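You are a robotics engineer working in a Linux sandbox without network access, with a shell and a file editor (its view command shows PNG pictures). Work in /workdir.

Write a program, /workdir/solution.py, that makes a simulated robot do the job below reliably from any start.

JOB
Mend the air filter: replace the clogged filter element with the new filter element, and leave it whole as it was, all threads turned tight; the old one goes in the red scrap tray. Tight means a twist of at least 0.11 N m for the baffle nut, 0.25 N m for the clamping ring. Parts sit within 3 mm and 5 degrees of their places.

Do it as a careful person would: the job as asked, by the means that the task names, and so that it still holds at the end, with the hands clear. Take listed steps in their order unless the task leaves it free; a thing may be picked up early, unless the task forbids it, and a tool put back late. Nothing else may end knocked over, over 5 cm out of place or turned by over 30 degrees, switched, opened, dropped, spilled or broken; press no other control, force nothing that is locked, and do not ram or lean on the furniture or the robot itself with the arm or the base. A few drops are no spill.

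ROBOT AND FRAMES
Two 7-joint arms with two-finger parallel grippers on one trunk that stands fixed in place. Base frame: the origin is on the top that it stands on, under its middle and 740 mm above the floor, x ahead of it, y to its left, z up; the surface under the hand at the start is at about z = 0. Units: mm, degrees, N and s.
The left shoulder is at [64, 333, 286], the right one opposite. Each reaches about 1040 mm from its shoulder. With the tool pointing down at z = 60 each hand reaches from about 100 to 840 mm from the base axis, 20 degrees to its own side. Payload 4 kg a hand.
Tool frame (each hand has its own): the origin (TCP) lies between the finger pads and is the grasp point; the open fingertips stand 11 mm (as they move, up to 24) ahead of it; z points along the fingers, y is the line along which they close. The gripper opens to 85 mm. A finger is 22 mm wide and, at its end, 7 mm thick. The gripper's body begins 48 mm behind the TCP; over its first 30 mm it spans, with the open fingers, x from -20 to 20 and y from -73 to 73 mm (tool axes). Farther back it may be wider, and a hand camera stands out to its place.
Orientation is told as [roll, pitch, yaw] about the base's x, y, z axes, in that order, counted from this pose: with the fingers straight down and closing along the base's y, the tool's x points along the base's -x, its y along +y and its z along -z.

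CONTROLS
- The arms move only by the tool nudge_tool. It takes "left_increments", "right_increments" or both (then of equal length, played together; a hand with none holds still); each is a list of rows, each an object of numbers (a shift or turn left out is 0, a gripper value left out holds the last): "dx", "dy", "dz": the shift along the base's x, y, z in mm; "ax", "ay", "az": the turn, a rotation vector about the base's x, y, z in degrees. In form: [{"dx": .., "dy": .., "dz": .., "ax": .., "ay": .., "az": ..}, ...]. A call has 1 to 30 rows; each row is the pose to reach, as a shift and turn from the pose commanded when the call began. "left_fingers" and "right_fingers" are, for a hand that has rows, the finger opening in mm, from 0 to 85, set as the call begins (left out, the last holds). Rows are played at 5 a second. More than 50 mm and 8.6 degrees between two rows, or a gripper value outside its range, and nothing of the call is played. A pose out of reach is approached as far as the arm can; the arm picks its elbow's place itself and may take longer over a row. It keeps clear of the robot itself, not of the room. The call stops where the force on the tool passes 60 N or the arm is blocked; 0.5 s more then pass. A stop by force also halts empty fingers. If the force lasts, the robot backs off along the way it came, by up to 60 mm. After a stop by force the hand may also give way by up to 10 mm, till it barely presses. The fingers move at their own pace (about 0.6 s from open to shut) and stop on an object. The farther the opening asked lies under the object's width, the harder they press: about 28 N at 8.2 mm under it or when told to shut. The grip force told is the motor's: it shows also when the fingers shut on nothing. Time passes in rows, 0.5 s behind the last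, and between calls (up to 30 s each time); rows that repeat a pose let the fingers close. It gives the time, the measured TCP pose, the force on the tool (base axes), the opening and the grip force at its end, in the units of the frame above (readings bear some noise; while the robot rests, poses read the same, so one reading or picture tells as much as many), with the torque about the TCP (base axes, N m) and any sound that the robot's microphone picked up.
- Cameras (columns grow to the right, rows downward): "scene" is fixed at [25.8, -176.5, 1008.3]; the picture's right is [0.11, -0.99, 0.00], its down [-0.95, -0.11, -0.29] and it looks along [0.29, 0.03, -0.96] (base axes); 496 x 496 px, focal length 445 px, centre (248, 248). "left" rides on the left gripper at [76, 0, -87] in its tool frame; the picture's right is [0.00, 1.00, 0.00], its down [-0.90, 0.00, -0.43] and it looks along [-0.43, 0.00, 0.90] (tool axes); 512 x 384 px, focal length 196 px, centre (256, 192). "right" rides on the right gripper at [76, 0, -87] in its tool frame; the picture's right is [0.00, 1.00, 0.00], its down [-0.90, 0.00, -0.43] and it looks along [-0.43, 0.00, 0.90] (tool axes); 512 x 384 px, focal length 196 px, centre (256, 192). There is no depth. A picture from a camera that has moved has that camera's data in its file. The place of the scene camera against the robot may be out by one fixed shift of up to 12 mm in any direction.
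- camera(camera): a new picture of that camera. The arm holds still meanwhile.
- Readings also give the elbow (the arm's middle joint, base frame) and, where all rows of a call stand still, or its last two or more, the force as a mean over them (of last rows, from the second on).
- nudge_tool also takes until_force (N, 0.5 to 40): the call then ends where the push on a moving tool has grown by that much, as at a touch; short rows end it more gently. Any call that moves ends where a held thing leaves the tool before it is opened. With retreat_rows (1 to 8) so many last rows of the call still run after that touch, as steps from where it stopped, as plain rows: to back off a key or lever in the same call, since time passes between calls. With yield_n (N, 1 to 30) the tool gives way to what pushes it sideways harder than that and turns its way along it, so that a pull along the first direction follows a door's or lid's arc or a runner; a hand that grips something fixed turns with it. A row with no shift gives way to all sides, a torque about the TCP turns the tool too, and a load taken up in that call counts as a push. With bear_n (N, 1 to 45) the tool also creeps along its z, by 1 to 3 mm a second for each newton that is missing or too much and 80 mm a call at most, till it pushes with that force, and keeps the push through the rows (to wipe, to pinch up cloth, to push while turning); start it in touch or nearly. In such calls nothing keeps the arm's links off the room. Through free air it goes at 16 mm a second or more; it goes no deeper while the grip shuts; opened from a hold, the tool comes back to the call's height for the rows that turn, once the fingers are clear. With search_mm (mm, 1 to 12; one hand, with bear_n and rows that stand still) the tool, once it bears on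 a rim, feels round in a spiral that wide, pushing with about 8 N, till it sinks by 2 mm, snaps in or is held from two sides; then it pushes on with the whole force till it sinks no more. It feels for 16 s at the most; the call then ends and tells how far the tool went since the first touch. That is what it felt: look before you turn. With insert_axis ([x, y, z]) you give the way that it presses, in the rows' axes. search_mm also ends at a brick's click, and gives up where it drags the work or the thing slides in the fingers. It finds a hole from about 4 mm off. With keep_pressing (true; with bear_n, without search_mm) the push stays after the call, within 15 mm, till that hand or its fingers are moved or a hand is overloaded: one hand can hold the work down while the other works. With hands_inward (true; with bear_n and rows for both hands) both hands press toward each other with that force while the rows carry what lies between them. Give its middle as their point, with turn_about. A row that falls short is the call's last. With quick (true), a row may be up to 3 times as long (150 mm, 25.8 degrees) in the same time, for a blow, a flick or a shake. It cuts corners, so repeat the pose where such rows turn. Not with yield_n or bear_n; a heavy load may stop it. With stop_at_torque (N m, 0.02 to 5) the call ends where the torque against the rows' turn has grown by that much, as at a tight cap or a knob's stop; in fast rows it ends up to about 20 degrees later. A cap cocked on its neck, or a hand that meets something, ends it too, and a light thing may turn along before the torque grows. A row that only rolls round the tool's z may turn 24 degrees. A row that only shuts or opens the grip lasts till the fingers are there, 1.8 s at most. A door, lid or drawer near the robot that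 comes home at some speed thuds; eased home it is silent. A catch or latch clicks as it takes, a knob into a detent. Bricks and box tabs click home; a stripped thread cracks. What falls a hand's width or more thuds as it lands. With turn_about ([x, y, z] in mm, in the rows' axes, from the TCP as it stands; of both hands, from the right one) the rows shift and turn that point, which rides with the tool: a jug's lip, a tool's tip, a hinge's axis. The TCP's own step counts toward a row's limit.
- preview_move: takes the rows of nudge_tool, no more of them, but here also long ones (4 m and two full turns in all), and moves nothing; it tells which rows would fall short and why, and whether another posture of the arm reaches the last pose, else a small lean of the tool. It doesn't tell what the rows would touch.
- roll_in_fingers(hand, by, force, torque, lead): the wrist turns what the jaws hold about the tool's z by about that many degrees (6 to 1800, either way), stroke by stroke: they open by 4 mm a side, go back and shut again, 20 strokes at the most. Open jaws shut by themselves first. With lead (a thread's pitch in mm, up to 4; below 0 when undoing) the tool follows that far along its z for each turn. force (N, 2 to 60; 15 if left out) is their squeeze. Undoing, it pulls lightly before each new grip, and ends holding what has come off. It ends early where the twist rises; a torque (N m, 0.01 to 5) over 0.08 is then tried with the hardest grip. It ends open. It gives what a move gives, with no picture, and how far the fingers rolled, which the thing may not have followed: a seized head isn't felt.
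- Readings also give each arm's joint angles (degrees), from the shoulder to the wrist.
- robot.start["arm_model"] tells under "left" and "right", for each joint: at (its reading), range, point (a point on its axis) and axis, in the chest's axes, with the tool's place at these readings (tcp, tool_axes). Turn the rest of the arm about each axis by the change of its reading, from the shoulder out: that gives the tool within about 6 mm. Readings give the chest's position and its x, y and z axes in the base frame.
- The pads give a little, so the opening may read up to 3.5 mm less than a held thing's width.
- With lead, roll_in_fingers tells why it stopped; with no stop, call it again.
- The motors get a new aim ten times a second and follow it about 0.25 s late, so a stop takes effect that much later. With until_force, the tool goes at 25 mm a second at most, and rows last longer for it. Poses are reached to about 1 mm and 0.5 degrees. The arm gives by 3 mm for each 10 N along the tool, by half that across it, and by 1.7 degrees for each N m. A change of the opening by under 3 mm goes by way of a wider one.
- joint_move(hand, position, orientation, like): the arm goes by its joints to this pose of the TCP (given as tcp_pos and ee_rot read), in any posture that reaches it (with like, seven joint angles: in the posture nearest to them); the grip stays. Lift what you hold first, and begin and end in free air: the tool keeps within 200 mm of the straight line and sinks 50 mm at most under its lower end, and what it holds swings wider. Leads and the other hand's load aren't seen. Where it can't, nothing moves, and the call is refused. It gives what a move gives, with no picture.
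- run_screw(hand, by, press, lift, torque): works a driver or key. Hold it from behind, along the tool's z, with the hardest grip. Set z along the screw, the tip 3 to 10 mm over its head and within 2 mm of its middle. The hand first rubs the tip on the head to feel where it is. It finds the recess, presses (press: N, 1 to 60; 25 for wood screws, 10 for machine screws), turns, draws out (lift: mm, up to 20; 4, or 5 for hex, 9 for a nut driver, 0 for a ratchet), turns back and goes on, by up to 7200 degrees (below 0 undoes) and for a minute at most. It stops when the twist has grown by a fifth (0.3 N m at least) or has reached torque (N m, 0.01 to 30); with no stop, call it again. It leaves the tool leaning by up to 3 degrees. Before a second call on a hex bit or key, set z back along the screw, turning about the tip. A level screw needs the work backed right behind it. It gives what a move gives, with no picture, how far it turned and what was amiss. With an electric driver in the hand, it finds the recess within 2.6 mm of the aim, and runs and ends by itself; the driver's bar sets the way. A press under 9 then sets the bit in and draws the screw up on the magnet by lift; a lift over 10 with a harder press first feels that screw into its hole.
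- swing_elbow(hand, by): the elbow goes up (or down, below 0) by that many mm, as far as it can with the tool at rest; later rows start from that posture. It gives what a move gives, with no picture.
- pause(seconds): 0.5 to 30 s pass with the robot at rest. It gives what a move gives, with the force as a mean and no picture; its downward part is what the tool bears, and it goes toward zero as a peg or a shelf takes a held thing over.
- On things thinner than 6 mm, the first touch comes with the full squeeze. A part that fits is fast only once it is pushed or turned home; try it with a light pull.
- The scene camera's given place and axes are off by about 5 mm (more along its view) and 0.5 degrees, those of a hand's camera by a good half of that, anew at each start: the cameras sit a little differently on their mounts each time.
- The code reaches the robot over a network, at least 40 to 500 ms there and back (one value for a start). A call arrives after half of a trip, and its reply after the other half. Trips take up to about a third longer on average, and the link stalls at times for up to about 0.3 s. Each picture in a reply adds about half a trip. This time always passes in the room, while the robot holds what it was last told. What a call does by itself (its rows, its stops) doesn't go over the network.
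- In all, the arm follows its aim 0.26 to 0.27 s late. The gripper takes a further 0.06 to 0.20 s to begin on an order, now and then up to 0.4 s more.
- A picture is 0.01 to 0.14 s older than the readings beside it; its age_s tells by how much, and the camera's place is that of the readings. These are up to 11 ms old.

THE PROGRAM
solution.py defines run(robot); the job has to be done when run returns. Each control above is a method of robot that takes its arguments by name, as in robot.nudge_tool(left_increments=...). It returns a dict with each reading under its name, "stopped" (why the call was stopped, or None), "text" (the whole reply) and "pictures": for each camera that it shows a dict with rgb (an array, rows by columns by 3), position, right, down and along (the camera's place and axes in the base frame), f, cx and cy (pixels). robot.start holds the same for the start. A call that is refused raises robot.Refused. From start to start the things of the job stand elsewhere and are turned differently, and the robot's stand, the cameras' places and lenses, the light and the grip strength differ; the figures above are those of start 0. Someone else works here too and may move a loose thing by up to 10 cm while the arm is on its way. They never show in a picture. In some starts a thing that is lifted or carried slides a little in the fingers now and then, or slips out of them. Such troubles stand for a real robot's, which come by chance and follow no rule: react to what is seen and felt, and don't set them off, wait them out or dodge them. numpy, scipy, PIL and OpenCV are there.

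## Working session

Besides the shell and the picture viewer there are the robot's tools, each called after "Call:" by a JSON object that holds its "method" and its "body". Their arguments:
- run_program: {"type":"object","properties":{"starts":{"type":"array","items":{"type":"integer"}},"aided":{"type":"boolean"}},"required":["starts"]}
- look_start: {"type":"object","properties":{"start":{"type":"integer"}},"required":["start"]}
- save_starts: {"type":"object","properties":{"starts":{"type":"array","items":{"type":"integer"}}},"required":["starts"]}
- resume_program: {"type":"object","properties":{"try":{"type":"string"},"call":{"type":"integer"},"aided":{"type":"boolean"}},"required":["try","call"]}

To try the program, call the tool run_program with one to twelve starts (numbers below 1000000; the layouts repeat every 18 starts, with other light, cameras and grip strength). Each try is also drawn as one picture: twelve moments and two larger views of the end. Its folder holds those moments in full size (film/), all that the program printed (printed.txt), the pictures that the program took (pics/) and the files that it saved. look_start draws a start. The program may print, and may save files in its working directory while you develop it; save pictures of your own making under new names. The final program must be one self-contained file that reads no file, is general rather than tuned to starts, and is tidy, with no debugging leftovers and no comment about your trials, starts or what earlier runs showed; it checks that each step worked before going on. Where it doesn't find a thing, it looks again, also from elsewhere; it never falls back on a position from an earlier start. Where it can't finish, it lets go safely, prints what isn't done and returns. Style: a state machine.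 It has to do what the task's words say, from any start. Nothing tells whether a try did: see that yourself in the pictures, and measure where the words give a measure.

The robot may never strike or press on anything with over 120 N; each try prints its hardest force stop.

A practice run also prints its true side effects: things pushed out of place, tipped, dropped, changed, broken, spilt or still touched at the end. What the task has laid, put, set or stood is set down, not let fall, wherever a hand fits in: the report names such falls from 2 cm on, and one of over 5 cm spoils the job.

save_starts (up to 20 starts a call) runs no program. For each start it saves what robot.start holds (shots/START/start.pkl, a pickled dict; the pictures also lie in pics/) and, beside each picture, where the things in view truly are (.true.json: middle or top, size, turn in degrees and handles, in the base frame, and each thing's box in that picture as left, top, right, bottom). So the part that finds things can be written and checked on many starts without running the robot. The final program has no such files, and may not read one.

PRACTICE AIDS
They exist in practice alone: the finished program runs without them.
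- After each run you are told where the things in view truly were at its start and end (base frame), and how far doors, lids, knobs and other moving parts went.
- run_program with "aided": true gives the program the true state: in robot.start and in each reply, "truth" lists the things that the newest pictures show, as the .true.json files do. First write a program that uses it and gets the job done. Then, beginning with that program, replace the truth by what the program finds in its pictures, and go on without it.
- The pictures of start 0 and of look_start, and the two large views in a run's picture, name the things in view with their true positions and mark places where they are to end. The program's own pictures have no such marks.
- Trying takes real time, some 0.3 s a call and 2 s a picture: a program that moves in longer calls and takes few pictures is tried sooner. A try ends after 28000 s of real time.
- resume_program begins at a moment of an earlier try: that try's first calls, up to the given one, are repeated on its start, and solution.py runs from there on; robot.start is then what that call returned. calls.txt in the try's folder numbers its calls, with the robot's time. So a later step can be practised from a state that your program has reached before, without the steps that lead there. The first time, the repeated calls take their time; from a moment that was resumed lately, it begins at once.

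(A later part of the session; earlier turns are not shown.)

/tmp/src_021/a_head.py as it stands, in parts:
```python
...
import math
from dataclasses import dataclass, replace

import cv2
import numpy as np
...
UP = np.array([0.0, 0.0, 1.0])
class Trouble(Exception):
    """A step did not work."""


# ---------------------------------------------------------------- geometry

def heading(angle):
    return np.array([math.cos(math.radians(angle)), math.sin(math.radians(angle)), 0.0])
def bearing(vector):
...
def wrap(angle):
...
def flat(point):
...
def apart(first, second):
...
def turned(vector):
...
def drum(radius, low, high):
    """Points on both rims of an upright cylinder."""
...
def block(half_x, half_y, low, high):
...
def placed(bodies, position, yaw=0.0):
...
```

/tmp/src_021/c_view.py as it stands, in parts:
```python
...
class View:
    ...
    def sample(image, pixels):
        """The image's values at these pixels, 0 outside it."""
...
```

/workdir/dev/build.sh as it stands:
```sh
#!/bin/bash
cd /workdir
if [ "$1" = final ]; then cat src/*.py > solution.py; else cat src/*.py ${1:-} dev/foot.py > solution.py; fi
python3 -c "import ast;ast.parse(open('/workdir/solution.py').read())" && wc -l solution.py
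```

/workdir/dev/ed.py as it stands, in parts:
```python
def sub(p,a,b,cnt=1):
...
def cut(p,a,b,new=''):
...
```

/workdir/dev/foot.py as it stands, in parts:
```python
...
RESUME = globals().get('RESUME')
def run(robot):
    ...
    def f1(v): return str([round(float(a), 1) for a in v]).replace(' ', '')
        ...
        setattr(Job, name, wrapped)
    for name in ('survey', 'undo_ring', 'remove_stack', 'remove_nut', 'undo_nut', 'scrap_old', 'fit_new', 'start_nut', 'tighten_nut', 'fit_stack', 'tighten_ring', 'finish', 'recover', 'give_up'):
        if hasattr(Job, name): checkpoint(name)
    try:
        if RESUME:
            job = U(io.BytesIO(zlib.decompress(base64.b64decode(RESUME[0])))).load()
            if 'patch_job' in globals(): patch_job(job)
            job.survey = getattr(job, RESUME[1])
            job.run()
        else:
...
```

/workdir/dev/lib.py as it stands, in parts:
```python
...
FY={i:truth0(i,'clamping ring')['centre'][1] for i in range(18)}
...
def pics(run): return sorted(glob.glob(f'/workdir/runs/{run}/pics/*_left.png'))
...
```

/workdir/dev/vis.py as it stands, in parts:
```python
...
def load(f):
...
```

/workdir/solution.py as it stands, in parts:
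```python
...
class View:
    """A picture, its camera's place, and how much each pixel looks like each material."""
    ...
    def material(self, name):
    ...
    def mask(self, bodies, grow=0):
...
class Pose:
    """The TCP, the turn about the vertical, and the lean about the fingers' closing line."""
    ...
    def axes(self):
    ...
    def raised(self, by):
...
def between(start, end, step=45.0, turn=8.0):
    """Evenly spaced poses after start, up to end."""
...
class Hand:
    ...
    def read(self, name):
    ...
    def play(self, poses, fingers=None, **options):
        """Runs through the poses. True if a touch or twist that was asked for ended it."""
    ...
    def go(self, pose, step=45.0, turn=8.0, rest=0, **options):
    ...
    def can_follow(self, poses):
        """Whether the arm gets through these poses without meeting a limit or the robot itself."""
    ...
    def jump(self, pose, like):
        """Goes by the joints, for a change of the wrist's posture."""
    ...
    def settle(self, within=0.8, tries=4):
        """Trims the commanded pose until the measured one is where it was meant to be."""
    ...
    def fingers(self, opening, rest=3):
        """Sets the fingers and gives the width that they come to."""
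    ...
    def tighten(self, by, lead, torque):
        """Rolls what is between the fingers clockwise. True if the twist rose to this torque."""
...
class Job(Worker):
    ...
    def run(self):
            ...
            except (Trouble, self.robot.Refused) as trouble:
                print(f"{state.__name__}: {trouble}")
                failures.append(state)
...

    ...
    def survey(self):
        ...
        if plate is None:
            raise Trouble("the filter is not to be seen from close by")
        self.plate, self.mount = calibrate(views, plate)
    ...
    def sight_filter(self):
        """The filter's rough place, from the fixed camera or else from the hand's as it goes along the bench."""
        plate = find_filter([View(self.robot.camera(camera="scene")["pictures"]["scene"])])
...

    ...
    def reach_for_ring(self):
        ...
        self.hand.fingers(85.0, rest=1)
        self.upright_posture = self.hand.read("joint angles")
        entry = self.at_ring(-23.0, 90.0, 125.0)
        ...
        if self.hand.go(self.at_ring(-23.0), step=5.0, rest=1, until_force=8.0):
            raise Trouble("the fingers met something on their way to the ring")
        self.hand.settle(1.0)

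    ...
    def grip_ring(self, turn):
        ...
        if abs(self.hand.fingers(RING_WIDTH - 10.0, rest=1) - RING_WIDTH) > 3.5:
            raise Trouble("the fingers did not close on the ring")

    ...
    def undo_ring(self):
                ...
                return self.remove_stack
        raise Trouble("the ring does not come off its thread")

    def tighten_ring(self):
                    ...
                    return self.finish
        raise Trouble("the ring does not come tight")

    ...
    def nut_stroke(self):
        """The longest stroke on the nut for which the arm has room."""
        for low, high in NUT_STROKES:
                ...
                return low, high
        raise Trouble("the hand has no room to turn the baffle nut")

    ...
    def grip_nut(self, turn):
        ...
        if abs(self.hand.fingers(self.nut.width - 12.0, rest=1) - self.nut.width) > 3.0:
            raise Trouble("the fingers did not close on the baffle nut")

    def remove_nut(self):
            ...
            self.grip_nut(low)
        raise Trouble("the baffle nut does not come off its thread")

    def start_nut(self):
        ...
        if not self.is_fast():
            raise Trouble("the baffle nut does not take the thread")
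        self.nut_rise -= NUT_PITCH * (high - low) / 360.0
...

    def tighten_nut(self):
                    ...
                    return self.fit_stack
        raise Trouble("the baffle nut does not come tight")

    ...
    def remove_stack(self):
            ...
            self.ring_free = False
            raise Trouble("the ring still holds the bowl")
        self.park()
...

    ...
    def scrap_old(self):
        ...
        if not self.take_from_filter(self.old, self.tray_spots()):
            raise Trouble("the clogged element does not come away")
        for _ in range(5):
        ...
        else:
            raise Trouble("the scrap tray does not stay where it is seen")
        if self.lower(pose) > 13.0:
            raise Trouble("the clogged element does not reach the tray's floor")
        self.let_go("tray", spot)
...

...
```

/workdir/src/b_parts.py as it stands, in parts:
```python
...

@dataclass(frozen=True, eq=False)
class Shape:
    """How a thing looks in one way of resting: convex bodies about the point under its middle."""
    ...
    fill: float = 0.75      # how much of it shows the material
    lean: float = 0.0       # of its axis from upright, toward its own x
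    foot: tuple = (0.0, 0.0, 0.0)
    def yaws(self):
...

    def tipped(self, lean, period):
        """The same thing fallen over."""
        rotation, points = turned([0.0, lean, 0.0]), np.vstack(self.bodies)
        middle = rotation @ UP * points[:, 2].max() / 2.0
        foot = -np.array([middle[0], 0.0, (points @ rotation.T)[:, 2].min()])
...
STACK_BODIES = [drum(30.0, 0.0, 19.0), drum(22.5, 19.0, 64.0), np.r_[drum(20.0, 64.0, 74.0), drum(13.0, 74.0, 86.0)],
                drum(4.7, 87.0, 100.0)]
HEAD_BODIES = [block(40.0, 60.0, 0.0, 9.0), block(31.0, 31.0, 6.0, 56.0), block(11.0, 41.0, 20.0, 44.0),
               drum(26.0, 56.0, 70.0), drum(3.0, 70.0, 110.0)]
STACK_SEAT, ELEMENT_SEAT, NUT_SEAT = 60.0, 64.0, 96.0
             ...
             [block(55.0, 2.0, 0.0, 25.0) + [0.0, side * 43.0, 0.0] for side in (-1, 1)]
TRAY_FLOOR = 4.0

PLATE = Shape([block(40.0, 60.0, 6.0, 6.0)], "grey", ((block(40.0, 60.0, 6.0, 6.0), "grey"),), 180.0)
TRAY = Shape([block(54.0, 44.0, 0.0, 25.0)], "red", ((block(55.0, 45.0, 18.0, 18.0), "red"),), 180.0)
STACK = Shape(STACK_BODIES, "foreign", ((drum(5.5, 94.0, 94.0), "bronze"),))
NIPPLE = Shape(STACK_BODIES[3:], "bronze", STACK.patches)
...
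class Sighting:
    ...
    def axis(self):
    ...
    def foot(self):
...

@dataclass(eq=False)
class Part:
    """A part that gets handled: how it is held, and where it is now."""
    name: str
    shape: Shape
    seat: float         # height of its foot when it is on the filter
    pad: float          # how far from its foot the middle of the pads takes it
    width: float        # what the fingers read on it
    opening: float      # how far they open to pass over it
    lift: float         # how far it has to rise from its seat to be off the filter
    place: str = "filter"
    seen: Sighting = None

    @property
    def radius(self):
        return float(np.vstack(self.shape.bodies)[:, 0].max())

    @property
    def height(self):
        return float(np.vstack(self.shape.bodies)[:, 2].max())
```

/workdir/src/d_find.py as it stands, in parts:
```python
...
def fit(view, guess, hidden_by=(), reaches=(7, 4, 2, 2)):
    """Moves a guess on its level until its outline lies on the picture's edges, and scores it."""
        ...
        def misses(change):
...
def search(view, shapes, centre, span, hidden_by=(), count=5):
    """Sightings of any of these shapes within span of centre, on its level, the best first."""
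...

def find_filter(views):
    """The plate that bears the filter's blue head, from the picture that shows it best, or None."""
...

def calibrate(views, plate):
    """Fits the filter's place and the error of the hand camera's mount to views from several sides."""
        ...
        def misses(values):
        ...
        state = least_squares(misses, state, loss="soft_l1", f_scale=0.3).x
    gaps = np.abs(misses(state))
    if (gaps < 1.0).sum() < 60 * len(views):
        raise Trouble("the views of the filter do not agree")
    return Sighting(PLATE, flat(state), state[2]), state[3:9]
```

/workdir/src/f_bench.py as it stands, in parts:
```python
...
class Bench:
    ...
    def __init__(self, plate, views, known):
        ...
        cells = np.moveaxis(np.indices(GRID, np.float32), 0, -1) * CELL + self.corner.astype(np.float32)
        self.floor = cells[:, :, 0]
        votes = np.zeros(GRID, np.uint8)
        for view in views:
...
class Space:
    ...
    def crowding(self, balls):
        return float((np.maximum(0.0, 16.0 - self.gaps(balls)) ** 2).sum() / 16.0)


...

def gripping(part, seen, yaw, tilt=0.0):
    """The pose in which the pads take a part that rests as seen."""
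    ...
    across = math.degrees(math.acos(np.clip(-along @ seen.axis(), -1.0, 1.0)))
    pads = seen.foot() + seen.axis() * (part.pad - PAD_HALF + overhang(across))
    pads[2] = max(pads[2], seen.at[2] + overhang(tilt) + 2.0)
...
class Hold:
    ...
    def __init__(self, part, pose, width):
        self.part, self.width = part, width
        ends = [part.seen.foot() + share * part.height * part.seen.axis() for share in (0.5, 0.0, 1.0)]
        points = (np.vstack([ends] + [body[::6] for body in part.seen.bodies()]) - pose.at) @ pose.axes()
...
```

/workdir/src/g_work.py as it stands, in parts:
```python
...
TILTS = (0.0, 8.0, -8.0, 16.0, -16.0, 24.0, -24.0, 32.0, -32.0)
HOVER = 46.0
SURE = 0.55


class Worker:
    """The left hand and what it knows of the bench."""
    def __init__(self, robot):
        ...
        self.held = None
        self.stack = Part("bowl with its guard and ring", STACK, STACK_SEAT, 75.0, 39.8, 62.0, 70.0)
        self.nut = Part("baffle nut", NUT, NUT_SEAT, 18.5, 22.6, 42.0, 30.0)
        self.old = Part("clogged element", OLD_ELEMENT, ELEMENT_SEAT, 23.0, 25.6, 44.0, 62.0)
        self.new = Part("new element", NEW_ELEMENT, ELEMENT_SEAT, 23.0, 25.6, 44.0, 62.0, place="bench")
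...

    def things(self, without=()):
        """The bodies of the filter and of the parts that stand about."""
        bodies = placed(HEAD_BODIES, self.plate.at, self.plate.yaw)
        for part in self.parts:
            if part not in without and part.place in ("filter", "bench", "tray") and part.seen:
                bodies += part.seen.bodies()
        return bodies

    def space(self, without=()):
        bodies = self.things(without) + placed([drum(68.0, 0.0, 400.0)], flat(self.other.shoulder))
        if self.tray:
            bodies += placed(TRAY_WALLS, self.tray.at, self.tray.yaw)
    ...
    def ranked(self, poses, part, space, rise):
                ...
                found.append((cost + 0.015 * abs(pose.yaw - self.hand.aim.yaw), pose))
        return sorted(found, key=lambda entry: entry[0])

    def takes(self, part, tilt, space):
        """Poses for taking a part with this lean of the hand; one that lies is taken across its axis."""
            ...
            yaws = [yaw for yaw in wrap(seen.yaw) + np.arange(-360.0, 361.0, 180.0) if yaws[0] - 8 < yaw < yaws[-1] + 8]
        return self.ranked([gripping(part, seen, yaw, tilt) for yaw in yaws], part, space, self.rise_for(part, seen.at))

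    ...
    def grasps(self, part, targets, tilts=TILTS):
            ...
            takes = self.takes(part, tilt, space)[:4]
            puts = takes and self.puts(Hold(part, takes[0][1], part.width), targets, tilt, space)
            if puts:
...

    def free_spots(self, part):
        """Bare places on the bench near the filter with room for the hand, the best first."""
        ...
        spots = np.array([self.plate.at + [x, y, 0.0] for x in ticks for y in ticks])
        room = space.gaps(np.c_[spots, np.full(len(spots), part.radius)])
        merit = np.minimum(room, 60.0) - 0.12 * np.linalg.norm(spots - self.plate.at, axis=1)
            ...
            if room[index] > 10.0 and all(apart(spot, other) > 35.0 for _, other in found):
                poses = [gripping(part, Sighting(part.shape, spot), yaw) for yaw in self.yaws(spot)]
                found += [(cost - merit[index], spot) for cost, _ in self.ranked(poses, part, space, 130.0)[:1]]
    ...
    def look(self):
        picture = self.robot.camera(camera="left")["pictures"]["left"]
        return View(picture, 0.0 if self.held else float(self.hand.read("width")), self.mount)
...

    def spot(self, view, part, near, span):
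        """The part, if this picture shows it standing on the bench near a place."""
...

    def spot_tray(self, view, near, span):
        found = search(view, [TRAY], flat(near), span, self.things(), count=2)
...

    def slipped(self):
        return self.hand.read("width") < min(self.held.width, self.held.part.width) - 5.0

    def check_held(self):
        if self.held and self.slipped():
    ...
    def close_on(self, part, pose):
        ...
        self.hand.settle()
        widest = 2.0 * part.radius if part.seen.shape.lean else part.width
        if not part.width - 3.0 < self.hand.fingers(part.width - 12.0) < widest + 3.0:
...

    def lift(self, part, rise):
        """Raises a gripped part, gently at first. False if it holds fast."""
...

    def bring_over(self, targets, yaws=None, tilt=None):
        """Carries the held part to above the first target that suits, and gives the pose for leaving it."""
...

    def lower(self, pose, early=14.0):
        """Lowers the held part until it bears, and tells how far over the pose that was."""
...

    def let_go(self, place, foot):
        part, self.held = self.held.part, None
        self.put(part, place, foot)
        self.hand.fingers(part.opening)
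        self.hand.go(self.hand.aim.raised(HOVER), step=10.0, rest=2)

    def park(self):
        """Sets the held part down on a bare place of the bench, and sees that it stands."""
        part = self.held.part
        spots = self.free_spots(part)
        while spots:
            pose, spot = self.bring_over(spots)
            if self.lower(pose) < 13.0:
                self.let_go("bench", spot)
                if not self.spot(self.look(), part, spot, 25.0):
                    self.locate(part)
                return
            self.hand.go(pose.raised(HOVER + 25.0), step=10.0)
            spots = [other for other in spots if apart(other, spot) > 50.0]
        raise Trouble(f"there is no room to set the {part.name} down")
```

```bash
cd /workdir; rm -rf /tmp/src_022; cp -r src /tmp/src_022; cat > /tmp/e1.py <<'E'
exec(open('/workdir/dev/ed.py').read())
# ---- parts
sub('b_parts.py','''    lean: float = 0.0       # of its axis''','''    pad: float = 0.0        # how far from its foot the middle of the pads takes it
    width: float = 0.0      # what the fingers read on it there
    lean: float = 0.0       # of its axis''')
sub('b_parts.py','''    def tipped(self, lean, period):
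        """The same thing fallen over."""
        rotation, points = turned([0.0, lean, 0.0]), np.vstack(self.bodies)
''','''    def radius(self):
        return float(np.linalg.norm(np.vstack(self.bodies)[:, :2], axis=1).max())

    def tipped(self, lean, period):
        """The same thing fallen over."""
        rotation, points = turned([0.0, lean, 0.0]), np.vstack(self.bodies)
''')
cut('b_parts.py','STACK = Shape(','@dataclass\nclass Sighting','''STACK = Shape(STACK_BODIES, "foreign", ((drum(5.5, 94.0, 94.0), "bronze"),), pad=75.0, width=39.8)
NIPPLE = Shape(STACK_BODIES[3:], "bronze", STACK.patches)
NUT = Shape([drum(15.5, 0.0, 4.0), drum(11.4, 4.0, 20.0)], "grey", ((drum(14.5, 8.0, 8.0), "grey"),),
            holes=(drum(3.2, 20.0, 20.0),), pad=18.5, width=22.6)
NEW_ELEMENT = Shape([drum(13.0, 0.0, 32.0)], "bronze",
                    ((drum(13.0, 32.0, 32.0), "bronze"), (drum(14.0, 16.0, 16.0), "brown")),
                    holes=(drum(8.0, 32.0, 32.0),), fill=0.35, pad=23.0, width=25.6)
OLD_ELEMENT = Shape([drum(13.0, 0.0, 32.0)], "sooty", ((drum(14.0, 16.0, 16.0), "sooty"),), pad=23.0, width=25.6)


def lying_stack(slid, lean):
    """The bowl on its side, with the ring slid along it. It is then taken by its drain nipple."""
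    bodies = [drum(20.5, 0.0, 12.0), drum(22.5, 12.0, 64.0), drum(30.0, slid, slid + 19.0)] + STACK_BODIES[2:]
    return replace(STACK, bodies=bodies, pad=101.0, width=9.4).tipped(lean, 360.0)


FALLEN = {STACK: (lying_stack(10.0, 99.0), lying_stack(27.0, 103.0)),
          NUT: (replace(NUT, width=30.5).tipped(180.0, 0.0), NUT.tipped(104.0, 360.0)),
          NEW_ELEMENT: (NEW_ELEMENT.tipped(90.0, 180.0),),
          OLD_ELEMENT: (OLD_ELEMENT.tipped(90.0, 180.0),)}


''')
cut('b_parts.py','@dataclass(eq=False)\nclass Part',None,'''@dataclass(eq=False)
class Part:
    """A part that gets handled, and where it is now: on the filter, the bench or the tray, in the hand, or astray."""
    name: str
    shape: Shape
    seat: float         # height of its foot when it is on the filter
    opening: float      # how far the fingers open to pass over it
    lift: float         # how far it has to rise from its seat to be off the filter
    place: str = "filter"
    seen: Sighting = None

    def shapes(self):
        """The ways in which it may be resting."""
        return (self.shape,) + FALLEN[self.shape] if self.place == "astray" else (self.seen.shape,)

    def height(self):
        return float(np.vstack(self.shape.bodies)[:, 2].max())


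''')
# ---- find
cut('d_find.py','def find_filter','def calibrate','''def find_filter(views, centre, span):
    """The plate that bears the filter's blue head and brass nipple, from the picture that shows it best, or None."""
    found = []
    for view in views:
        for plate in search(view, [PLATE], centre, span, tower, count=8):
            head = view.mask(placed(HEAD_BODIES[1:2], plate.at, plate.yaw))
            nipple = view.mask(placed(NIPPLE.bodies, plate.at + UP * STACK_SEAT), grow=3)
            if (plate.score > 0.7 and view.material("blue")[head].mean() > 0.13
                    and view.material("bronze")[nipple].max(initial=0.0) > 0.6):
                found.append(plate)
    return max(found, key=lambda plate: plate.score, default=None)


''')
sub('d_find.py','''    gaps = np.abs(misses(state))
    if (gaps < 1.0).sum() < 60 * len(views):
''','''    nipples = sum(len(pixels) >= 4 for _, kind, _, _, pixels in traces if kind == 1)
    if nipples < 3 or (np.abs(misses(state)) < 1.0).sum() < 60 * len(views):
''')
# ---- bench
sub('f_bench.py','''        return float((np.maximum(0.0, 16.0 - self.gaps(balls)) ** 2).sum() / 16.0)
''','''        """A cost that grows as the balls come near things or down to the bench's top."""
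        gaps = np.minimum(self.gaps(balls), 8.0 * (balls[:, 2] - balls[:, 3]))
        return float((np.maximum(0.0, 16.0 - gaps) ** 2).sum() / 16.0)
''')
sub('f_bench.py','def gripping(part, seen, yaw','def gripping(seen, yaw')
sub('f_bench.py','(part.pad - PAD_HALF','(seen.shape.pad - PAD_HALF')
sub('f_bench.py','part.height *','part.height() *')
sub('f_bench.py',"        self.floor = cells[:, :, 0]\n","")
# ---- work
sub('g_work.py','''HOVER = 46.0
SURE = 0.55
''','''TURNING_TILTS = (-36.0, -28.0, -20.0, 0.0, 46.0, 54.0, 62.0)
HOVER = 46.0
SURE = 0.55
TOO_CROWDED = 250.0
''')
sub('g_work.py','STACK, STACK_SEAT, 75.0, 39.8, 62.0, 70.0','STACK, STACK_SEAT, 62.0, 70.0')
sub('g_work.py','NUT, NUT_SEAT, 18.5, 22.6, 42.0, 30.0','NUT, NUT_SEAT, 42.0, 30.0')
sub('g_work.py','ELEMENT_SEAT, 23.0, 25.6, 44.0','ELEMENT_SEAT, 44.0',2)
cut('g_work.py','    def things(','    def space(','''    def things(self, without=()):
        """The bodies of the filter and of the parts that stand about. A stray part may be on the filter too."""
        bodies = placed(HEAD_BODIES, self.plate.at, self.plate.yaw)
        for part in self.parts:
            if part not in without and part.place != "hand" and part.seen:
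                bodies += part.seen.bodies()
                if part.place == "astray":
                    bodies += placed(part.shape.bodies, self.seat(part))
        return bodies

''')
sub('g_work.py','''        return sorted(found, key=lambda entry: entry[0])

    def takes''','''        return sorted((entry for entry in found if entry[0] < TOO_CROWDED), key=lambda entry: entry[0])

    def takes''')
sub('g_work.py','gripping(part, seen, yaw, tilt)','gripping(seen, yaw, tilt)')
sub('g_work.py','takes[0][1], part.width)','takes[0][1], part.seen.shape.width)')
sub('g_work.py','''    def free_spots(self''','''    def turning_grasps(self, part):
        """Poses for taking a fallen part, first those from which the hand can turn it furthest."""
        space, found = self.space(without=(part,)), []
        for tilt in TURNING_TILTS:
            for cost, pose in self.takes(part, tilt, space)[:3]:
                choices = len(righting_tilts(part, pose))
                if choices or tilt == 0.0:
                    found.append((cost + (90.0, 30.0, 10.0, 0.0)[choices] + 0.2 * abs(tilt), pose))
        return [pose for _, pose in sorted(found, key=lambda entry: entry[0])]

    def free_spots(self''')
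sub('g_work.py','np.full(len(spots), part.radius)','np.full(len(spots), part.seen.shape.radius())')
sub('g_work.py','gripping(part, Sighting(part.shape, spot), yaw)','gripping(Sighting(part.shape, spot), yaw)')
cut('g_work.py','    def spot(self','    def spot_tray','''    def level_at(self, point):
        """The height of what lies under a point: the tray's floor, the filter's plate, or the bench."""
        for thing, half, level in ((self.tray, [52.0, 42.0], TRAY_FLOOR), (self.plate, [40.0, 60.0], PLATE_TOP)):
            if np.all(np.abs((point - thing.at) @ turned(UP * thing.yaw))[:2] < half):
                return level
        return 0.0

    def spot(self, view, part, near, span):
        """The part, if this picture shows it resting near a place."""
        others, near = self.things(without=(part,)), flat(near) + UP * self.level_at(near)
        fits = [fit(view, replace(part.seen, at=near), others)] + search(view, part.shapes(), near, span, others)
        for found in sorted(fits, key=lambda found: 0.05 * bool(found.shape.lean) - found.score)[:6]:
            level = self.level_at(found.at)
            if found.score > SURE and level != found.at[2]:
                found = fit(view, replace(found, at=flat(found.at) + UP * level), others)
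            if found.score > SURE and not self.bench.cluttered(found):
                if found.shape.period == 180.0:
                    found.yaw = self.facing(found.at) + wrap(2.0 * (found.yaw - self.facing(found.at))) / 2.0
                return found
        return None

    def sight(self, part, near, looks):
        """Looks for a part round a place, from one side after another until it is seen."""
        for view in islice(self.views_of(near), looks):
            found = self.spot(view, part, near, 130.0) or self.spot(view, part, self.plate.at, 260.0)
            if found:
                part.seen = found
                return True
        return False

    def locate(self, part):
        if not self.sight(part, part.seen.at, 4):
            self.put(part, "astray")
            raise Trouble(f"the {part.name} is not to be seen")

''')
cut('g_work.py','    def slipped(','    def check_held','''    def slipped(self):
        return self.hand.read("width") < min(self.held.width, self.held.part.seen.shape.width) - 5.0

''')
cut('g_work.py','        widest = 2.0','    def lift(','''        width = part.seen.shape.width
        spare = 9.0 if part.seen.shape.lean else 3.0
        if not width - 3.0 < self.hand.fingers(max(0.0, width - 12.0)) < width + spare:
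            raise Trouble(f"the fingers did not close on the {part.name}")

    def take_from_bench(self, part, choose):
        """Picks a part up in one of the poses that choose gives. A last look shows whether it has been moved."""
        for _ in range(5):
            self.locate(part)
            pose = self.go_over(part, choose())
            view = self.look()
            found = self.spot(view, part, part.seen.at, 25.0)
            twist = wrap(2.0 * (found.yaw - part.seen.yaw)) / 2.0 if found else 0.0
            if found and apart(found.at, part.seen.at) < 5.0 and abs(twist) < 12.0:
                part.seen = found
                pose = gripping(found, pose.yaw + twist, pose.tilt)
                self.hand.go(pose.raised(HOVER), rest=1)
                self.close_on(part, pose)
                if not self.lift(part, HOVER):
                    raise Trouble(f"the {part.name} does not come away from the bench")
                return pose
            part.seen = self.spot(view, part, part.seen.at, 130.0) or part.seen
        self.put(part, "astray")
        raise Trouble(f"the {part.name} does not stay where it is seen")

    def take_from_filter(self, part, targets, tilts=TILTS):
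        """Lifts a part off the filter. False if it holds fast."""
        self.close_on(part, self.go_over(part, self.grasps(part, targets, tilts)))
        return self.lift(part, part.lift)

    def is_fast(self, pull=5.0):
        """Whether what the fingers grip holds against a light pull upward."""
        start, height = self.hand.aim, self.hand.read("tcp_pos")[2]
        stopped = self.hand.go(start.raised(pull), step=1.0, rest=2, until_force=6.0)
        fast = stopped or self.hand.read("tcp_pos")[2] - height < pull / 2.0
        self.hand.go(start.raised(0.0 if fast else 1.5), step=3.0)
        return fast

''')
cut('g_work.py','    def bring_over','    def lower(','''    def bring_over(self, targets, yaws=None, tilts=None):
        """Carries the held part to above the first target that suits, and gives the pose for leaving it there."""
        part, space = self.held.part, self.space()
        for tilt in [self.hand.aim.tilt] if tilts is None else tilts:
            for _, pose, target in self.puts(self.held, targets, tilt, space, yaws)[:14]:
                way = self.way_to(pose.raised(self.rise_for(part, target)), space, then=[pose])
                if way:
                    self.follow(way)
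                    return pose, target
        raise NoWay(f"the arm finds no way to carry the {part.name}")

''')
cut('g_work.py','    def let_go',None,'''    def let_go(self, place, foot):
        part, self.held = self.held.part, None
        self.put(part, place, foot)
        self.hand.fingers(part.opening)
        self.hand.go(self.hand.aim.raised(HOVER), step=10.0, rest=2)

    def set_down(self, yaws=None, tilts=None):
        """Leaves the held part on a bare place of the bench. How it came to rest is yet to be seen."""
        part = self.held.part
        spots = self.free_spots(part)
        while spots:
            pose, spot = self.bring_over(spots, yaws, tilts)
            if self.lower(pose) < 13.0:
                self.let_go("astray", spot)
                return
            self.hand.go(pose.raised(HOVER + 25.0), step=10.0)
            spots = [other for other in spots if apart(other, spot) > 50.0]
        raise Trouble(f"there is no room to set the {part.name} down")

    def park(self):
        """Sets the held part down, and sees that it stands where it was left."""
        part = self.held.part
        upright = part.seen.shape is part.shape
        self.set_down()
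        found = upright and fit(self.look(), part.seen, self.things(without=(part,)))
        if found and found.score > SURE and apart(found.at, part.seen.at) < 8.0:
            self.put(part, "bench", found.at)
''')
sub('g_work.py','''class Worker:''','''def righting_tilts(part, pose):
    """Leans of the hand at which a fallen part, taken in this pose, comes to its next way of resting, the best first."""
    lean = part.seen.shape.lean
    goal = max(shape.lean for shape in (part.shape,) + FALLEN[part.shape] if shape.lean < lean - 30.0)
    forward = abs(wrap(pose.yaw - part.seen.yaw)) > 90.0 if part.seen.shape.period else pose.tilt <= 0.0
    tilts = [pose.tilt + (1.0 if forward else -1.0) * (lean - goal - short) for short in (0.0, 11.0, 22.0)]
    return [tilt for tilt in tilts if TURNING_TILTS[0] - 1.0 <= tilt <= TURNING_TILTS[-1] + 1.0]


class Worker:''')
sub('a_head.py','''    """A step did not work."""
''','''    """A step did not work."""


class NoWay(Trouble):
    """The arm cannot get to any of the poses offered."""
''')
sub('a_head.py','import dataclass, replace\n','import dataclass, replace\nfrom itertools import islice\n')
sub('b_parts.py','TRAY_FLOOR = 4.0\n','TRAY_FLOOR, PLATE_TOP = 4.0, 6.0\n')
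sub('b_parts.py','PLATE = Shape([block(40.0, 60.0, 6.0, 6.0)], "grey", ((block(40.0, 60.0, 6.0, 6.0), "grey"),), 180.0)','PLATE_FACE = block(40.0, 60.0, PLATE_TOP, PLATE_TOP)\nPLATE = Shape([PLATE_FACE], "grey", ((PLATE_FACE, "grey"),), 180.0)')
E
python3 /tmp/e1.py
cat > src/h_job.py <<'E'


# ---------------------------------------------------------------- the job

RING_TILT, RING_HEIGHT, RING_WIDTH, RING_PITCH = 62.0, 78.0, 59.0, 2.0
RING_STROKE = (-63.0, 2.0)
NUT_STROKES, NUT_PITCH = ((15.0, 155.0), (25.0, 135.0), (40.0, 120.0)), 1.0
THREAD_LENGTH = 6.5
RING_TWIST, NUT_TWIST = 0.5, 0.17
SIDE_POSTURE = (50.0, -8.0, 122.0, 41.0, -60.0, 5.0)
ATTEMPTS, MOST_STEPS = 4, 60

# Where the survey looks from: toward the shoulder and to its right from the filter, the height, and the turn.
SURVEY = ((130.0, 70.0, 330.0, -83.0), (110.0, 40.0, 300.0, 0.0), (30.0, 0.0, 205.0, 0.0), (20.0, 0.0, 205.0, 77.0),
          (20.0, 0.0, 205.0, 152.0), (130.0, 10.0, 300.0, 110.0), (150.0, 170.0, 330.0, 75.0))
FURTHER_SURVEY = ((60.0, 80.0, 215.0, 30.0), (60.0, 60.0, 215.0, -60.0), (70.0, 0.0, 215.0, -130.0),
                  (110.0, -60.0, 215.0, -30.0), (110.0, -60.0, 215.0, 50.0))


class Job(Worker):
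    """The state machine. Each state does one step and checks it; the next follows from where the parts then are."""

    def __init__(self, robot):
        super().__init__(robot)
        self.failures = []
        self.upright_posture = self.stroke = None
        self.at_side = False
        self.ring_rise = self.nut_rise = 0.0
        self.ring_free = self.ring_tight = self.nut_tight = False

    def run(self):
        state = self.next_state()
        for _ in range(MOST_STEPS):
            if state is None:
                break
            try:
                state()
                state = self.next_state()
            except (Trouble, self.robot.Refused, ValueError) as trouble:
                print(f"{state.__name__}: {trouble}")
                self.failures.append(state.__name__)
                state = self.recover if self.failures.count(state.__name__) < ATTEMPTS else None
        self.finish()

    def next_state(self):
        if self.bench is None:
            return self.survey
        if self.stray():
            return self.retrieve
        if self.fallen():
            return self.stand_up
        if self.old.place != "tray":
            if self.stack.place == "filter":
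                return self.remove_stack if self.ring_free else self.undo_ring
            return self.remove_nut if self.nut.place == "filter" else self.scrap_old
        if self.new.place != "filter":
            return self.fit_new
        if not self.nut_tight:
            return self.tighten_nut if self.nut.place == "filter" else self.start_nut
        if not self.ring_tight:
            return self.tighten_ring if self.stack.place == "filter" else self.fit_stack
        return None

    def stray(self):
        return next((part for part in self.parts if part.place == "astray"), None)

    def fallen(self):
        return next((part for part in (self.stack, self.nut, self.new)
                     if part.place == "bench" and part.seen.shape.lean), None)

    def finish(self):
        """Leaves the hand empty and clear, and tells what isn't done."""
        left = [words for done, words in ((self.old.place == "tray", "the clogged element is not in the scrap tray"),
                                          (self.new.place == "filter", "the new element is not in the filter"),
                                          (self.nut_tight, "the baffle nut has not been tightened on it"),
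                                          (self.ring_tight, "the clamping ring has not been tightened again"))
                if not done]
        if left or self.at_side:
            for step in (self.recover, self.put_down_here, self.withdraw):
                try:
                    step()
                except (Trouble, self.robot.Refused, ValueError) as trouble:
                    print(f"{step.__name__}: {trouble}")
        print("Not done: " + "; ".join(left) + "." if left else "The filter is mended.")

    def put_down_here(self):
        if self.held:
            self.hand.go(self.hand.aim.level(10.0), step=5.0, until_force=4.0)
            self.let_go("astray", flat(self.hand.aim.at))

    def withdraw(self):
        if self.bench and not self.at_side and not self.held:
            self.travel(self.over_filter())

    # -- survey

    def survey(self):
        """Finds the filter, the tray and the new element, and learns where the bench is bare."""
        self.other.go(Pose(self.other.shoulder + [70.0, -390.0, 145.0], -45.0))
        rough = self.sight_filter()
        views = list(self.views_round(rough, SURVEY))
        plate = find_filter(views, rough.at, 60.0)
        if plate is None or len(views) < 4:
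            raise Trouble("the filter is not to be seen from close by")
        self.plate, self.mount = calibrate(views, plate)
        for part in (self.stack, self.nut, self.old):
            self.put(part, "filter", self.seat(part))
        self.tray = self.new.seen = None
        self.find_loose_things(views)
        further = self.views_round(self.plate, FURTHER_SURVEY)
        while not (self.tray and self.new.seen):
            views.append(next(further, None))
            if views[-1] is None:
                raise Trouble(f"the {'new element' if self.tray else 'scrap tray'} is not to be seen")
            self.find_loose_things(views[-1:])
        self.bench = Bench(self.plate, views, self.tray.bodies() + self.new.seen.bodies())

    def sight_filter(self):
        """The filter's rough place, from the fixed camera or else from the hand's as it goes along the bench."""
        middle, span, plate = np.array([350.0, 0.0, 0.0]), 600.0, None
        if len(self.failures) % 2 == 0:
            plate = find_filter([View(self.robot.camera(camera="scene")["pictures"]["scene"])], middle, span)
        for y, yaw in product((-120.0, 60.0, 240.0), (90.0, 0.0)):
            pose = Pose(np.array([300.0, y, 350.0]), yaw)
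            if plate is None and self.hand.can_follow([pose]):
                self.hand.go(pose, rest=1)
                plate = find_filter([self.look()], middle, span)
        if plate is None:
            raise Trouble("the filter is not to be seen")
        return plate

    def views_round(self, plate, viewpoints):
        facing = self.facing(plate.at)
        for near, aside, height, turn in viewpoints:
            point = self.beside(plate.at + near * heading(facing) + aside * heading(facing - 90.0))
            pose = Pose(point + UP * height, facing + turn)
            if self.hand.can_follow([pose]):
                self.hand.go(pose, rest=2, fingers=85.0)
                yield self.look()

    def find_loose_things(self, views):
        def best(shape):
            found = [found for view in views for found in search(view, [shape], self.plate.at, 260.0, self.things())]
            return max((one for one in found if one.score > SURE), key=lambda one: one.score, default=None)

        self.tray, self.new.seen = self.tray or best(TRAY), self.new.seen or best(NEW_ELEMENT)

    # -- the clamping ring, which the hand takes from the side

    def at_ring(self, turn, back=5.0, up=0.0):
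        yaw = self.facing(self.plate.at) + turn
        return Pose(self.plate.at + back * heading(yaw) + UP * (RING_HEIGHT + self.ring_rise + up), yaw, RING_TILT)

    def over_filter(self):
        facing = self.facing(self.plate.at)
        return Pose(self.beside(self.plate.at + 60.0 * heading(facing)) + UP * 230.0, facing - 15.0)

    def reach_for_ring(self):
        self.travel(self.over_filter())
        self.hand.fingers(85.0, rest=1)
        if self.upright_posture is None:
            self.upright_posture = self.hand.read("joint angles")
        entry = self.at_ring(-23.0, 90.0, 125.0)
        wrist = entry.at - WRIST_BEHIND * entry.axes()[:, 2]
        self.at_side = True
        self.hand.jump(entry, (-bearing(wrist - self.hand.shoulder),) + SIDE_POSTURE)
        self.hand.go(self.at_ring(-23.0, 70.0, 32.0), step=30.0, rest=1)
        self.hand.settle(1.0)
        if self.hand.go(self.at_ring(-23.0), step=5.0, rest=1, until_force=8.0):
            raise Trouble("the fingers met something on their way to the ring")
        self.hand.settle(1.0)

    def leave_ring(self):
        if self.hand.aim.at[2] < RING_HEIGHT + 80.0:
            self.hand.fingers(80.0)
            if apart(self.hand.aim.at, self.plate.at) < 20.0:
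                self.swing_round_ring(-23.0)
            self.hand.go(self.at_ring(-23.0, 70.0, 32.0), step=20.0, fingers=85.0)
            self.hand.go(self.at_ring(-23.0, 90.0, 150.0))
        self.hand.jump(self.over_filter(), self.upright_posture)
        self.at_side = False

    def swing_round_ring(self, turn, step=8.0, up=0.0, wait=0, **options):
        start = self.hand.aim.yaw - self.facing(self.plate.at)
        turns = np.linspace(start, turn, max(1, math.ceil(abs(turn - start) / step)) + 1)[1:]
        return self.hand.play([self.hand.aim] * wait + [self.at_ring(value, up=up) for value in turns], **options)

    def grip_ring(self, turn):
        self.swing_round_ring(turn, step=8.3, wait=3, fingers=75.0)
        if abs(self.hand.fingers(RING_WIDTH - 10.0, rest=1) - RING_WIDTH) > 3.5:
            raise Trouble("the fingers did not close on the ring")

    def unscrew_ring(self):
        low, high = RING_STROKE
        for _ in range(26):
            self.grip_ring(low)
            self.ring_rise = min(THREAD_LENGTH, self.ring_rise + RING_PITCH * (high - low) / 360.0)
            self.swing_round_ring(high)
            if self.ring_rise > THREAD_LENGTH - 1.2 and not self.is_fast():
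                return
        raise Trouble("the ring does not come off its thread")

    def undo_ring(self):
        self.reach_for_ring()
        self.unscrew_ring()
        self.ring_free = True
        self.leave_ring()

    def tighten_ring(self):
        self.reach_for_ring()
        low, high = RING_STROKE
        for _ in range(30):
            self.grip_ring(high)
            start, step = self.hand.aim.yaw, 8.0 if self.ring_rise > 1.9 else 5.0
            stiff = self.swing_round_ring(low, step, up=-0.75, stop_at_torque=0.25)
            gained = start - self.hand.aim.yaw
            self.ring_rise = max(0.0, self.ring_rise - RING_PITCH * gained / 360.0)
            if stiff and self.ring_rise < 2.2:
                self.grip_ring(high - 20.0)
                self.ring_tight = self.swing_round_ring(high - 49.0, step=1.0, stop_at_torque=RING_TWIST)
                if self.ring_tight:
                    self.leave_ring()
                    return
            elif stiff and gained < 20.0:
                self.unscrew_ring()
                self.put(self.stack, "astray")
                raise Trouble("the ring went on askew")
        raise Trouble("the ring does not come tight")

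    # -- the baffle nut, which the hand takes from above

    def at_nut(self, turn, up=0.0):
        seen = Sighting(NUT, self.seat(self.nut) + UP * (self.nut_rise + up))
        return gripping(seen, self.facing(self.plate.at) + turn)

    def nut_stroke(self):
        """The longest stroke on the nut for which the arm has room."""
        for low, high in NUT_STROKES:
            if self.way_to(self.at_nut(low, HOVER), self.space(), then=[self.at_nut(low), self.at_nut(high)]):
                return low, high
        raise Trouble("the hand has no room to turn the baffle nut")

    def reach_for_nut(self, turn):
        self.hand.fingers(self.nut.opening, rest=1)
        self.travel(self.at_nut(turn, HOVER))
        self.close_on(self.nut, self.at_nut(turn))

    def open_round_nut(self, turn):
        start = replace(self.at_nut(turn), yaw=self.hand.aim.yaw)
        self.hand.play([start] * 3 + between(start, self.at_nut(turn), turn=23.5), fingers=36.0)

    def grip_nut(self, turn):
        self.open_round_nut(turn)
        if abs(self.hand.fingers(NUT.width - 12.0, rest=1) - NUT.width) > 3.0:
            raise Trouble("the fingers did not close on the baffle nut")

    def unscrew_nut(self):
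        """Turns the gripped nut off its thread and lifts it."""
        low, high = self.stroke
        for _ in range(int(3200.0 / (high - low))):
            self.nut_rise = min(THREAD_LENGTH, self.nut_rise + NUT_PITCH * (high - low) / 360.0)
            self.hand.go(self.at_nut(high), turn=8.5 if self.nut_rise < 0.5 else 20.0, rest=1)
            self.put(self.nut, "filter", self.seat(self.nut) + UP * self.nut_rise)
            if self.nut_rise > THREAD_LENGTH - 1.2 and self.lift(self.nut, self.nut.lift - self.nut_rise):
                return
            self.grip_nut(low)
        raise Trouble("the baffle nut does not come off its thread")

    def remove_nut(self):
        self.stroke = self.stroke or self.nut_stroke()
        self.reach_for_nut(self.stroke[0])
        self.unscrew_nut()
        self.park()

    def start_nut(self):
        low, high = self.stroke
        seat = self.seat(self.nut)
        self.take_from_bench(self.nut, lambda: self.grasps(self.nut, [seat], tilts=(0.0,)))
        pose, _ = self.bring_over([seat], yaws=[self.facing(self.plate.at) + high])
        self.seat_held(pose.raised(self.nut_rise), early=16.0)
        start = self.hand.aim
        self.hand.go(replace(start.raised(-1.2), yaw=start.yaw - (high - low)), turn=10.0, rest=1)
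        if not self.is_fast():
            raise Trouble("the baffle nut does not take the thread")
        self.nut_rise -= NUT_PITCH * (high - low) / 360.0
        self.held = None
        self.put(self.nut, "filter", seat)

    def tighten_nut(self):
        low, high = self.stroke
        if np.linalg.norm(self.hand.aim.at - self.at_nut(high).at) > 10.0:
            self.reach_for_nut(high)
        for _ in range(int(3200.0 / (high - low))):
            self.grip_nut(high)
            start, turn = self.hand.aim.yaw, 20.0 if self.nut_rise > 1.4 else 10.0
            stiff = self.hand.go(self.at_nut(low, -0.75), turn=turn, stop_at_torque=0.1)
            gained = start - self.hand.aim.yaw
            self.nut_rise = max(0.0, self.nut_rise - NUT_PITCH * gained / 360.0)
            if (stiff and self.nut_rise < 2.0) or self.nut_rise == 0.0:
                self.open_round_nut(high - 30.0)
                self.nut_tight = self.hand.tighten(90.0, NUT_PITCH, NUT_TWIST)
                if self.nut_tight:
                    self.hand.fingers(self.nut.opening, rest=1)
                    self.hand.go(self.hand.aim.raised(HOVER), step=15.0)
                    return
            elif stiff and gained < 30.0:
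                self.grip_nut(low)
                self.unscrew_nut()
                raise Trouble("the baffle nut went on askew")
        raise Trouble("the baffle nut does not come tight")

    # -- the parts that are only lifted and set down

    def remove_stack(self):
        if not self.take_from_filter(self.stack, self.free_spots(self.stack)[:3]):
            self.ring_free = False
            raise Trouble("the ring still holds the bowl")
        self.park()

    def tray_spots(self):
        towards = heading(self.facing(self.tray.at))
        return [self.tray.at + UP * TRAY_FLOOR + shift * towards for shift in (0.0, 12.0)]

    def scrap_old(self):
        self.locate_tray()
        if self.old.place == "bench":
            self.take_from_bench(self.old, lambda: self.grasps(self.old, self.tray_spots()))
        elif not self.take_from_filter(self.old, self.tray_spots()):
            raise Trouble("the clogged element does not come away")
        for _ in range(5):
            pose, spot = self.bring_over(self.tray_spots())
            found = self.spot_tray(self.look(), self.tray.at, 130.0)
            if found and apart(found.at, self.tray.at) < 7.0:
                break
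            self.locate_tray()
        else:
            raise Trouble("the scrap tray does not stay where it is seen")
        if self.lower(pose) > 13.0:
            raise Trouble("the clogged element does not reach the tray's floor")
        self.let_go("tray", spot)

    def fit_part(self, part, landmark, proud, early):
        """Sets a part on the filter, and sees that its landmark then stands on the filter's axis."""
        seat = self.seat(part)
        self.take_from_bench(part, lambda: self.grasps(part, [seat]))
        pose, _ = self.bring_over([seat])
        self.seat_held(pose.raised(proud), early)
        self.let_go("filter", seat)
        found = fit(self.look(), Sighting(landmark, seat))
        if found.score > SURE and apart(found.at, seat) > 3.5:
            self.put(part, "astray")
            raise Trouble(f"the {part.name} stands beside its seat")

    def fit_new(self):
        self.fit_part(self.new, NEW_ELEMENT, 0.0, 14.0)

    def fit_stack(self):
        self.fit_part(self.stack, NIPPLE, 1.4, 20.0)

    # -- when a step has gone wrong

    def recover(self):
        """Leaves the hand empty and free to move; a part that is still in it is set down."""
        if self.at_side:
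            self.leave_ring()
            return
        if self.held:
            part = self.held.part
            self.hand.fingers(self.hand.opening)
            if not self.slipped() and not self.is_fast():
                self.park()
                return
            if self.slipped():
                self.put(part, "astray", flat(self.hand.aim.at))
            else:
                self.put(part, "filter", self.seat(part))
            self.held = None
        self.hand.fingers(float(np.clip(self.hand.read("width") + 20.0, 44.0, 85.0)))
        if self.in_reach(self.hand.aim.raised(20.0)):
            self.hand.go(self.hand.aim.raised(20.0), step=10.0)

    def retrieve(self):
        """Looks for a stray part where it left the hand and then all round. If it is nowhere, it is on the filter."""
        part, facing = self.stray(), self.facing(self.plate.at)
        ring = [self.plate.at + 170.0 * heading(facing + turn) for turn in range(0, 360, 60)]
        for near, looks in [(part.seen.at, 3)] + [(point, 1) for point in ring]:
            if self.sight(part, near, looks):
                in_tray = part is self.old and part.seen.at[2] == TRAY_FLOOR
                self.put(part, "tray" if in_tray else "bench")
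                return
        self.put(part, "astray", self.seat(part) + UP * (self.nut_rise if part is self.nut else 0.0))
        if not self.take_from_filter(part, self.free_spots(part)[:3]):
            self.put(part, "filter")
            raise Trouble(f"the {part.name} holds fast on the filter")
        self.park()

    def stand_up(self):
        """Turns a fallen part about the fingers' closing line, or else lays it so that the next grip can."""
        part = self.fallen()
        pose = self.take_from_bench(part, lambda: self.turning_grasps(part))
        try:
            self.set_down(tilts=righting_tilts(part, pose))
        except NoWay:
            facing, top = self.facing(self.plate.at), part.seen.yaw - pose.yaw
            self.set_down(yaws=[yaw for yaw in self.yaws(self.plate.at) if 45.0 < abs(wrap(yaw + top - facing)) < 85.0])
E
sed -i 's/^from itertools import islice/from itertools import islice, product/' src/a_head.py
python3 - <<'E'
s=open('/workdir/dev/foot.py').read()
s=s.replace("'undo_nut', ","'retrieve', 'stand_up', ")
s=s.replace("""            job.survey = getattr(job, RESUME[1])
""","""            first = [getattr(job, RESUME[1])]; plain_next = job.next_state
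            def once():
                del job.next_state
                return first[0]
            job.next_state = once
""")
s=s.replace("""    try:
        if RESUME:""","""    for name in ('go_over',):
        def costed(self, part, poses, plain=Worker.go_over):
            pose = plain(self, part, poses); sp = self.space(without=(part,))
            note('take', part.name[:5], 'lean', part.seen.shape.lean, f1(part.seen.at), round(part.seen.yaw), 'score', round(part.seen.score, 2), 'cost', round(sp.crowding(hand_balls(pose, part.opening))), 'of', len(poses)); return pose
        Worker.go_over = costed
    def sighted(self, part, near, looks, plain=Worker.sight):
        ok = plain(self, part, near, looks)
        if part.place == 'astray' or not ok: note('sight', part.name[:5], ok, 'lean', part.seen.shape.lean, f1(part.seen.at), round(part.seen.yaw), round(part.seen.score, 2))
        return ok
    Worker.sight = sighted
    try:
        if RESUME:""")
open('/workdir/dev/foot.py','w').write(s)
E
dev/build.sh; python3 -m pyflakes solution.py 2>&1 | head; head -c 300 src/g_work.py; tail -c 200 src/g_work.py; cat src/z_run.py
```

```text
1559 solution.py
python3.13: No module named pyflakes
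# ---------------------------------------------------------------- looking, carrying and setting down

WRIST_BEHIND, ARM_REACH = 309.5, 727.0
TILTS = (0.0, 8.0, -8.0, 16.0, -16.0, 24.0, -24.0, 32.0, -32.0)
TURNING_TILTS = (-36.0, -28.0, -20.0, 0.0, 46.0, 54.0, 62.0)
HOVER = 46.0
SURE = 0.55
TOO_CROW = upright and fit(self.look(), part.seen, self.things(without=(part,)))
        if found and found.score > SURE and apart(found.at, part.seen.at) < 8.0:
            self.put(part, "bench", found.at)
def run(robot):
    Job(robot).run()
```

```bash
cd /workdir; cat > /tmp/t4.py <<'E'
exec(open('/workdir/dev/lib.py').read())
import time
print(open('/workdir/dev/vis.py').read()[:600])
bad=0
for r in sorted(glob.glob('/workdir/runs/02[12]_*')):
    n=int(r.split('start')[1]); f=sorted(glob.glob(r+'/pics/*_scene.png'))
    v=View(vis.load(f[-1] if len(f)==1 else f[1])); t=time.time()
    p=find_filter([v],np.array([350.,0,0]),600.)
    b=p and v.material('bronze')[v.mask(placed(NIPPLE.bodies,p.at+UP*60),grow=3)].max()
    print(n,len(f),p and (p.at[:2]-[200,FY[n%18]]).round(),p and round(p.score,2),b and round(float(b),2),round(time.time()-t,1),end=' | ')
E
python3 /tmp/t4.py
```

```text
import numpy as np, json, cv2
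from PIL import Image, ImageDraw
def load(f):
    p=json.load(open(f.replace('.png','.json')))
    for k in ('position','right','down','along'): p[k]=np.array(p[k],float)
    p['rgb']=np.array(Image.open(f).convert('RGB')); return p
def ray(p,u,v): return p['along']+p['right']*(u-p['cx'])/p['f']+p['down']*(v-p['cy'])/p['f']
def onz(p,u,v,z):
    d=ray(p,u,v); return p['position']+d*(z-p['position'][2])/d[2]
def proj(p,X):
    d=np.asarray(X,float)-p['position']; w=d@p['along']
    return np.stack([p['cx']+p['f']*(d@p['right'])/w, p['cy']+p['f']*(d@p['down'])/w],-1
1 2 [-0. -3.] 0.96 1.0 0.3 | 10 2 [  4. -12.] 0.98 1.0 0.3 | 11 2 [-6. -8.] 0.99 1.0 0.3 | 13 2 [17.  6.] 0.97 1.0 0.3 | 14 2 None None None 0.2 | 16 2 [10. 10.] 0.98 1.0 0.2 | 2 2 [6. 7.] 0.97 1.0 0.2 | 6 2 [4. 6.] 0.99 1.0 0.3 | 7 2 None None None 0.2 | 9 2 [ 3. -4.] 0.99 1.0 0.2 | 11 2 [-6. -8.] 0.99 1.0 0.2 | 12 2 None None None 0.2 | 15 2 None None None 0.2 | 16 2 [10. 10.] 0.98 1.0 0.2 | 17 2 [-8. -3.] 0.96 1.0 0.3 | 19 2 [-9. 11.] 0.99 1.0 0.2 | 24 2 [-11.  10.] 0.97 1.0 0.3 | 28 2 [ 9. 19.] 0.99 1.0 0.3 | 36 2 [ -8. -12.] 0.99 1.0 0.2 | 4 2 [ 8. -9.] 0.99 1.0 0.3 | 5 2 [-2.  4.] 0.99 1.0 0.2 | 8 2 None None None 0.2 | 
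```

```bash
cd /workdir; cat > /tmp/t4.py <<'E'
exec(open('/workdir/dev/lib.py').read())
for r in ['021_start14','021_start7','022_start12','022_start15','022_start8']:
    f=sorted(glob.glob('/workdir/runs/'+r+'/pics/*_scene.png')); v=View(vis.load(f[1]))
    print(r,[(p.at[:2].round(),round(p.score,2)) for p in search(v,[PLATE],np.array([350.,0,0]),600.,tower,count=8)[:2]])
    for g in pics(r)[1:3]:
        p=find_filter([View(vis.load(g),85.)],np.array([350.,0,0]),600.); print('  ',p and (p.at[:2].round(),round(p.score,2)))
E
python3 /tmp/t4.py
printf '\n\n' | cat - src/z_run.py > /tmp/z && cp /tmp/z src/z_run.py
cat > dev/x4.py <<'E'


import random
_follow = Worker.follow
PLAN = {}
def follow(self, way):
    if 'rnd' not in PLAN:
        PLAN['rnd'] = rnd = random.Random(float(self.robot.start['left_tcp_pos'][0]) + SEED)
        PLAN['drops'] = rnd.sample(CHOICES, NDROPS)
        PLAN['seen'] = {}
    if self.held and not self.held.part.seen.shape.lean:
        key = self.held.part.name[:3]
        key += str(int(self.old.place == 'tray'))
        if key in PLAN['drops']:
            PLAN['drops'].remove(key)
            corners = [self.hand.aim] + way
            line = [pose for pair in zip(corners, corners[1:]) for pose in between(*pair, 30.0)]
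            k = PLAN['rnd'].randrange(1, max(2, len(line) - 2))
            grip = self.hand.opening
            self.hand.play(line[:k]); note('FORCED DROP', key, self.hand.aim.at.round())
            self.hand.play(line[k:k + 4] + [line[k:k + 4][-1]] * 4, fingers=self.held.width + 14)
            self.hand.fingers(grip)
            self.check_held()
    _follow(self, way)
Worker.follow = follow
SEED, NDROPS, CHOICES = 0, 3, ['bow0', 'baf0', 'clo0', 'new1', 'baf1', 'bow1']
E
dev/build.sh dev/x4.py
```

```text
021_start14 [(array([ 200., -307.]), 0.99), (array([360., -89.]), 0.73)]
   (array([ 200., -302.]), 0.96)
   None
021_start7 [(array([ 206., -297.]), 0.98), (array([514., -17.]), 0.81)]
   (array([ 203., -298.]), 1.0)
   (array([ 200., -296.]), 0.99)
022_start12 [(array([ 205., -253.]), 0.98), (array([366., -36.]), 0.72)]
   (array([ 202., -249.]), 0.95)
   (array([ 199., -248.]), 0.9)
022_start15 [(array([ 207., -246.]), 0.99), (array([ 42., 334.]), 0.17)]
   (array([ 202., -251.]), 0.97)
   (array([ 199., -249.]), 0.96)
022_start8 [(array([ 211., -197.]), 0.96), (array([372.,  17.]), 0.74)]
   (array([ 200., -200.]), 0.99)
   (array([ 199., -200.]), 0.98)
1587 solution.py
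```

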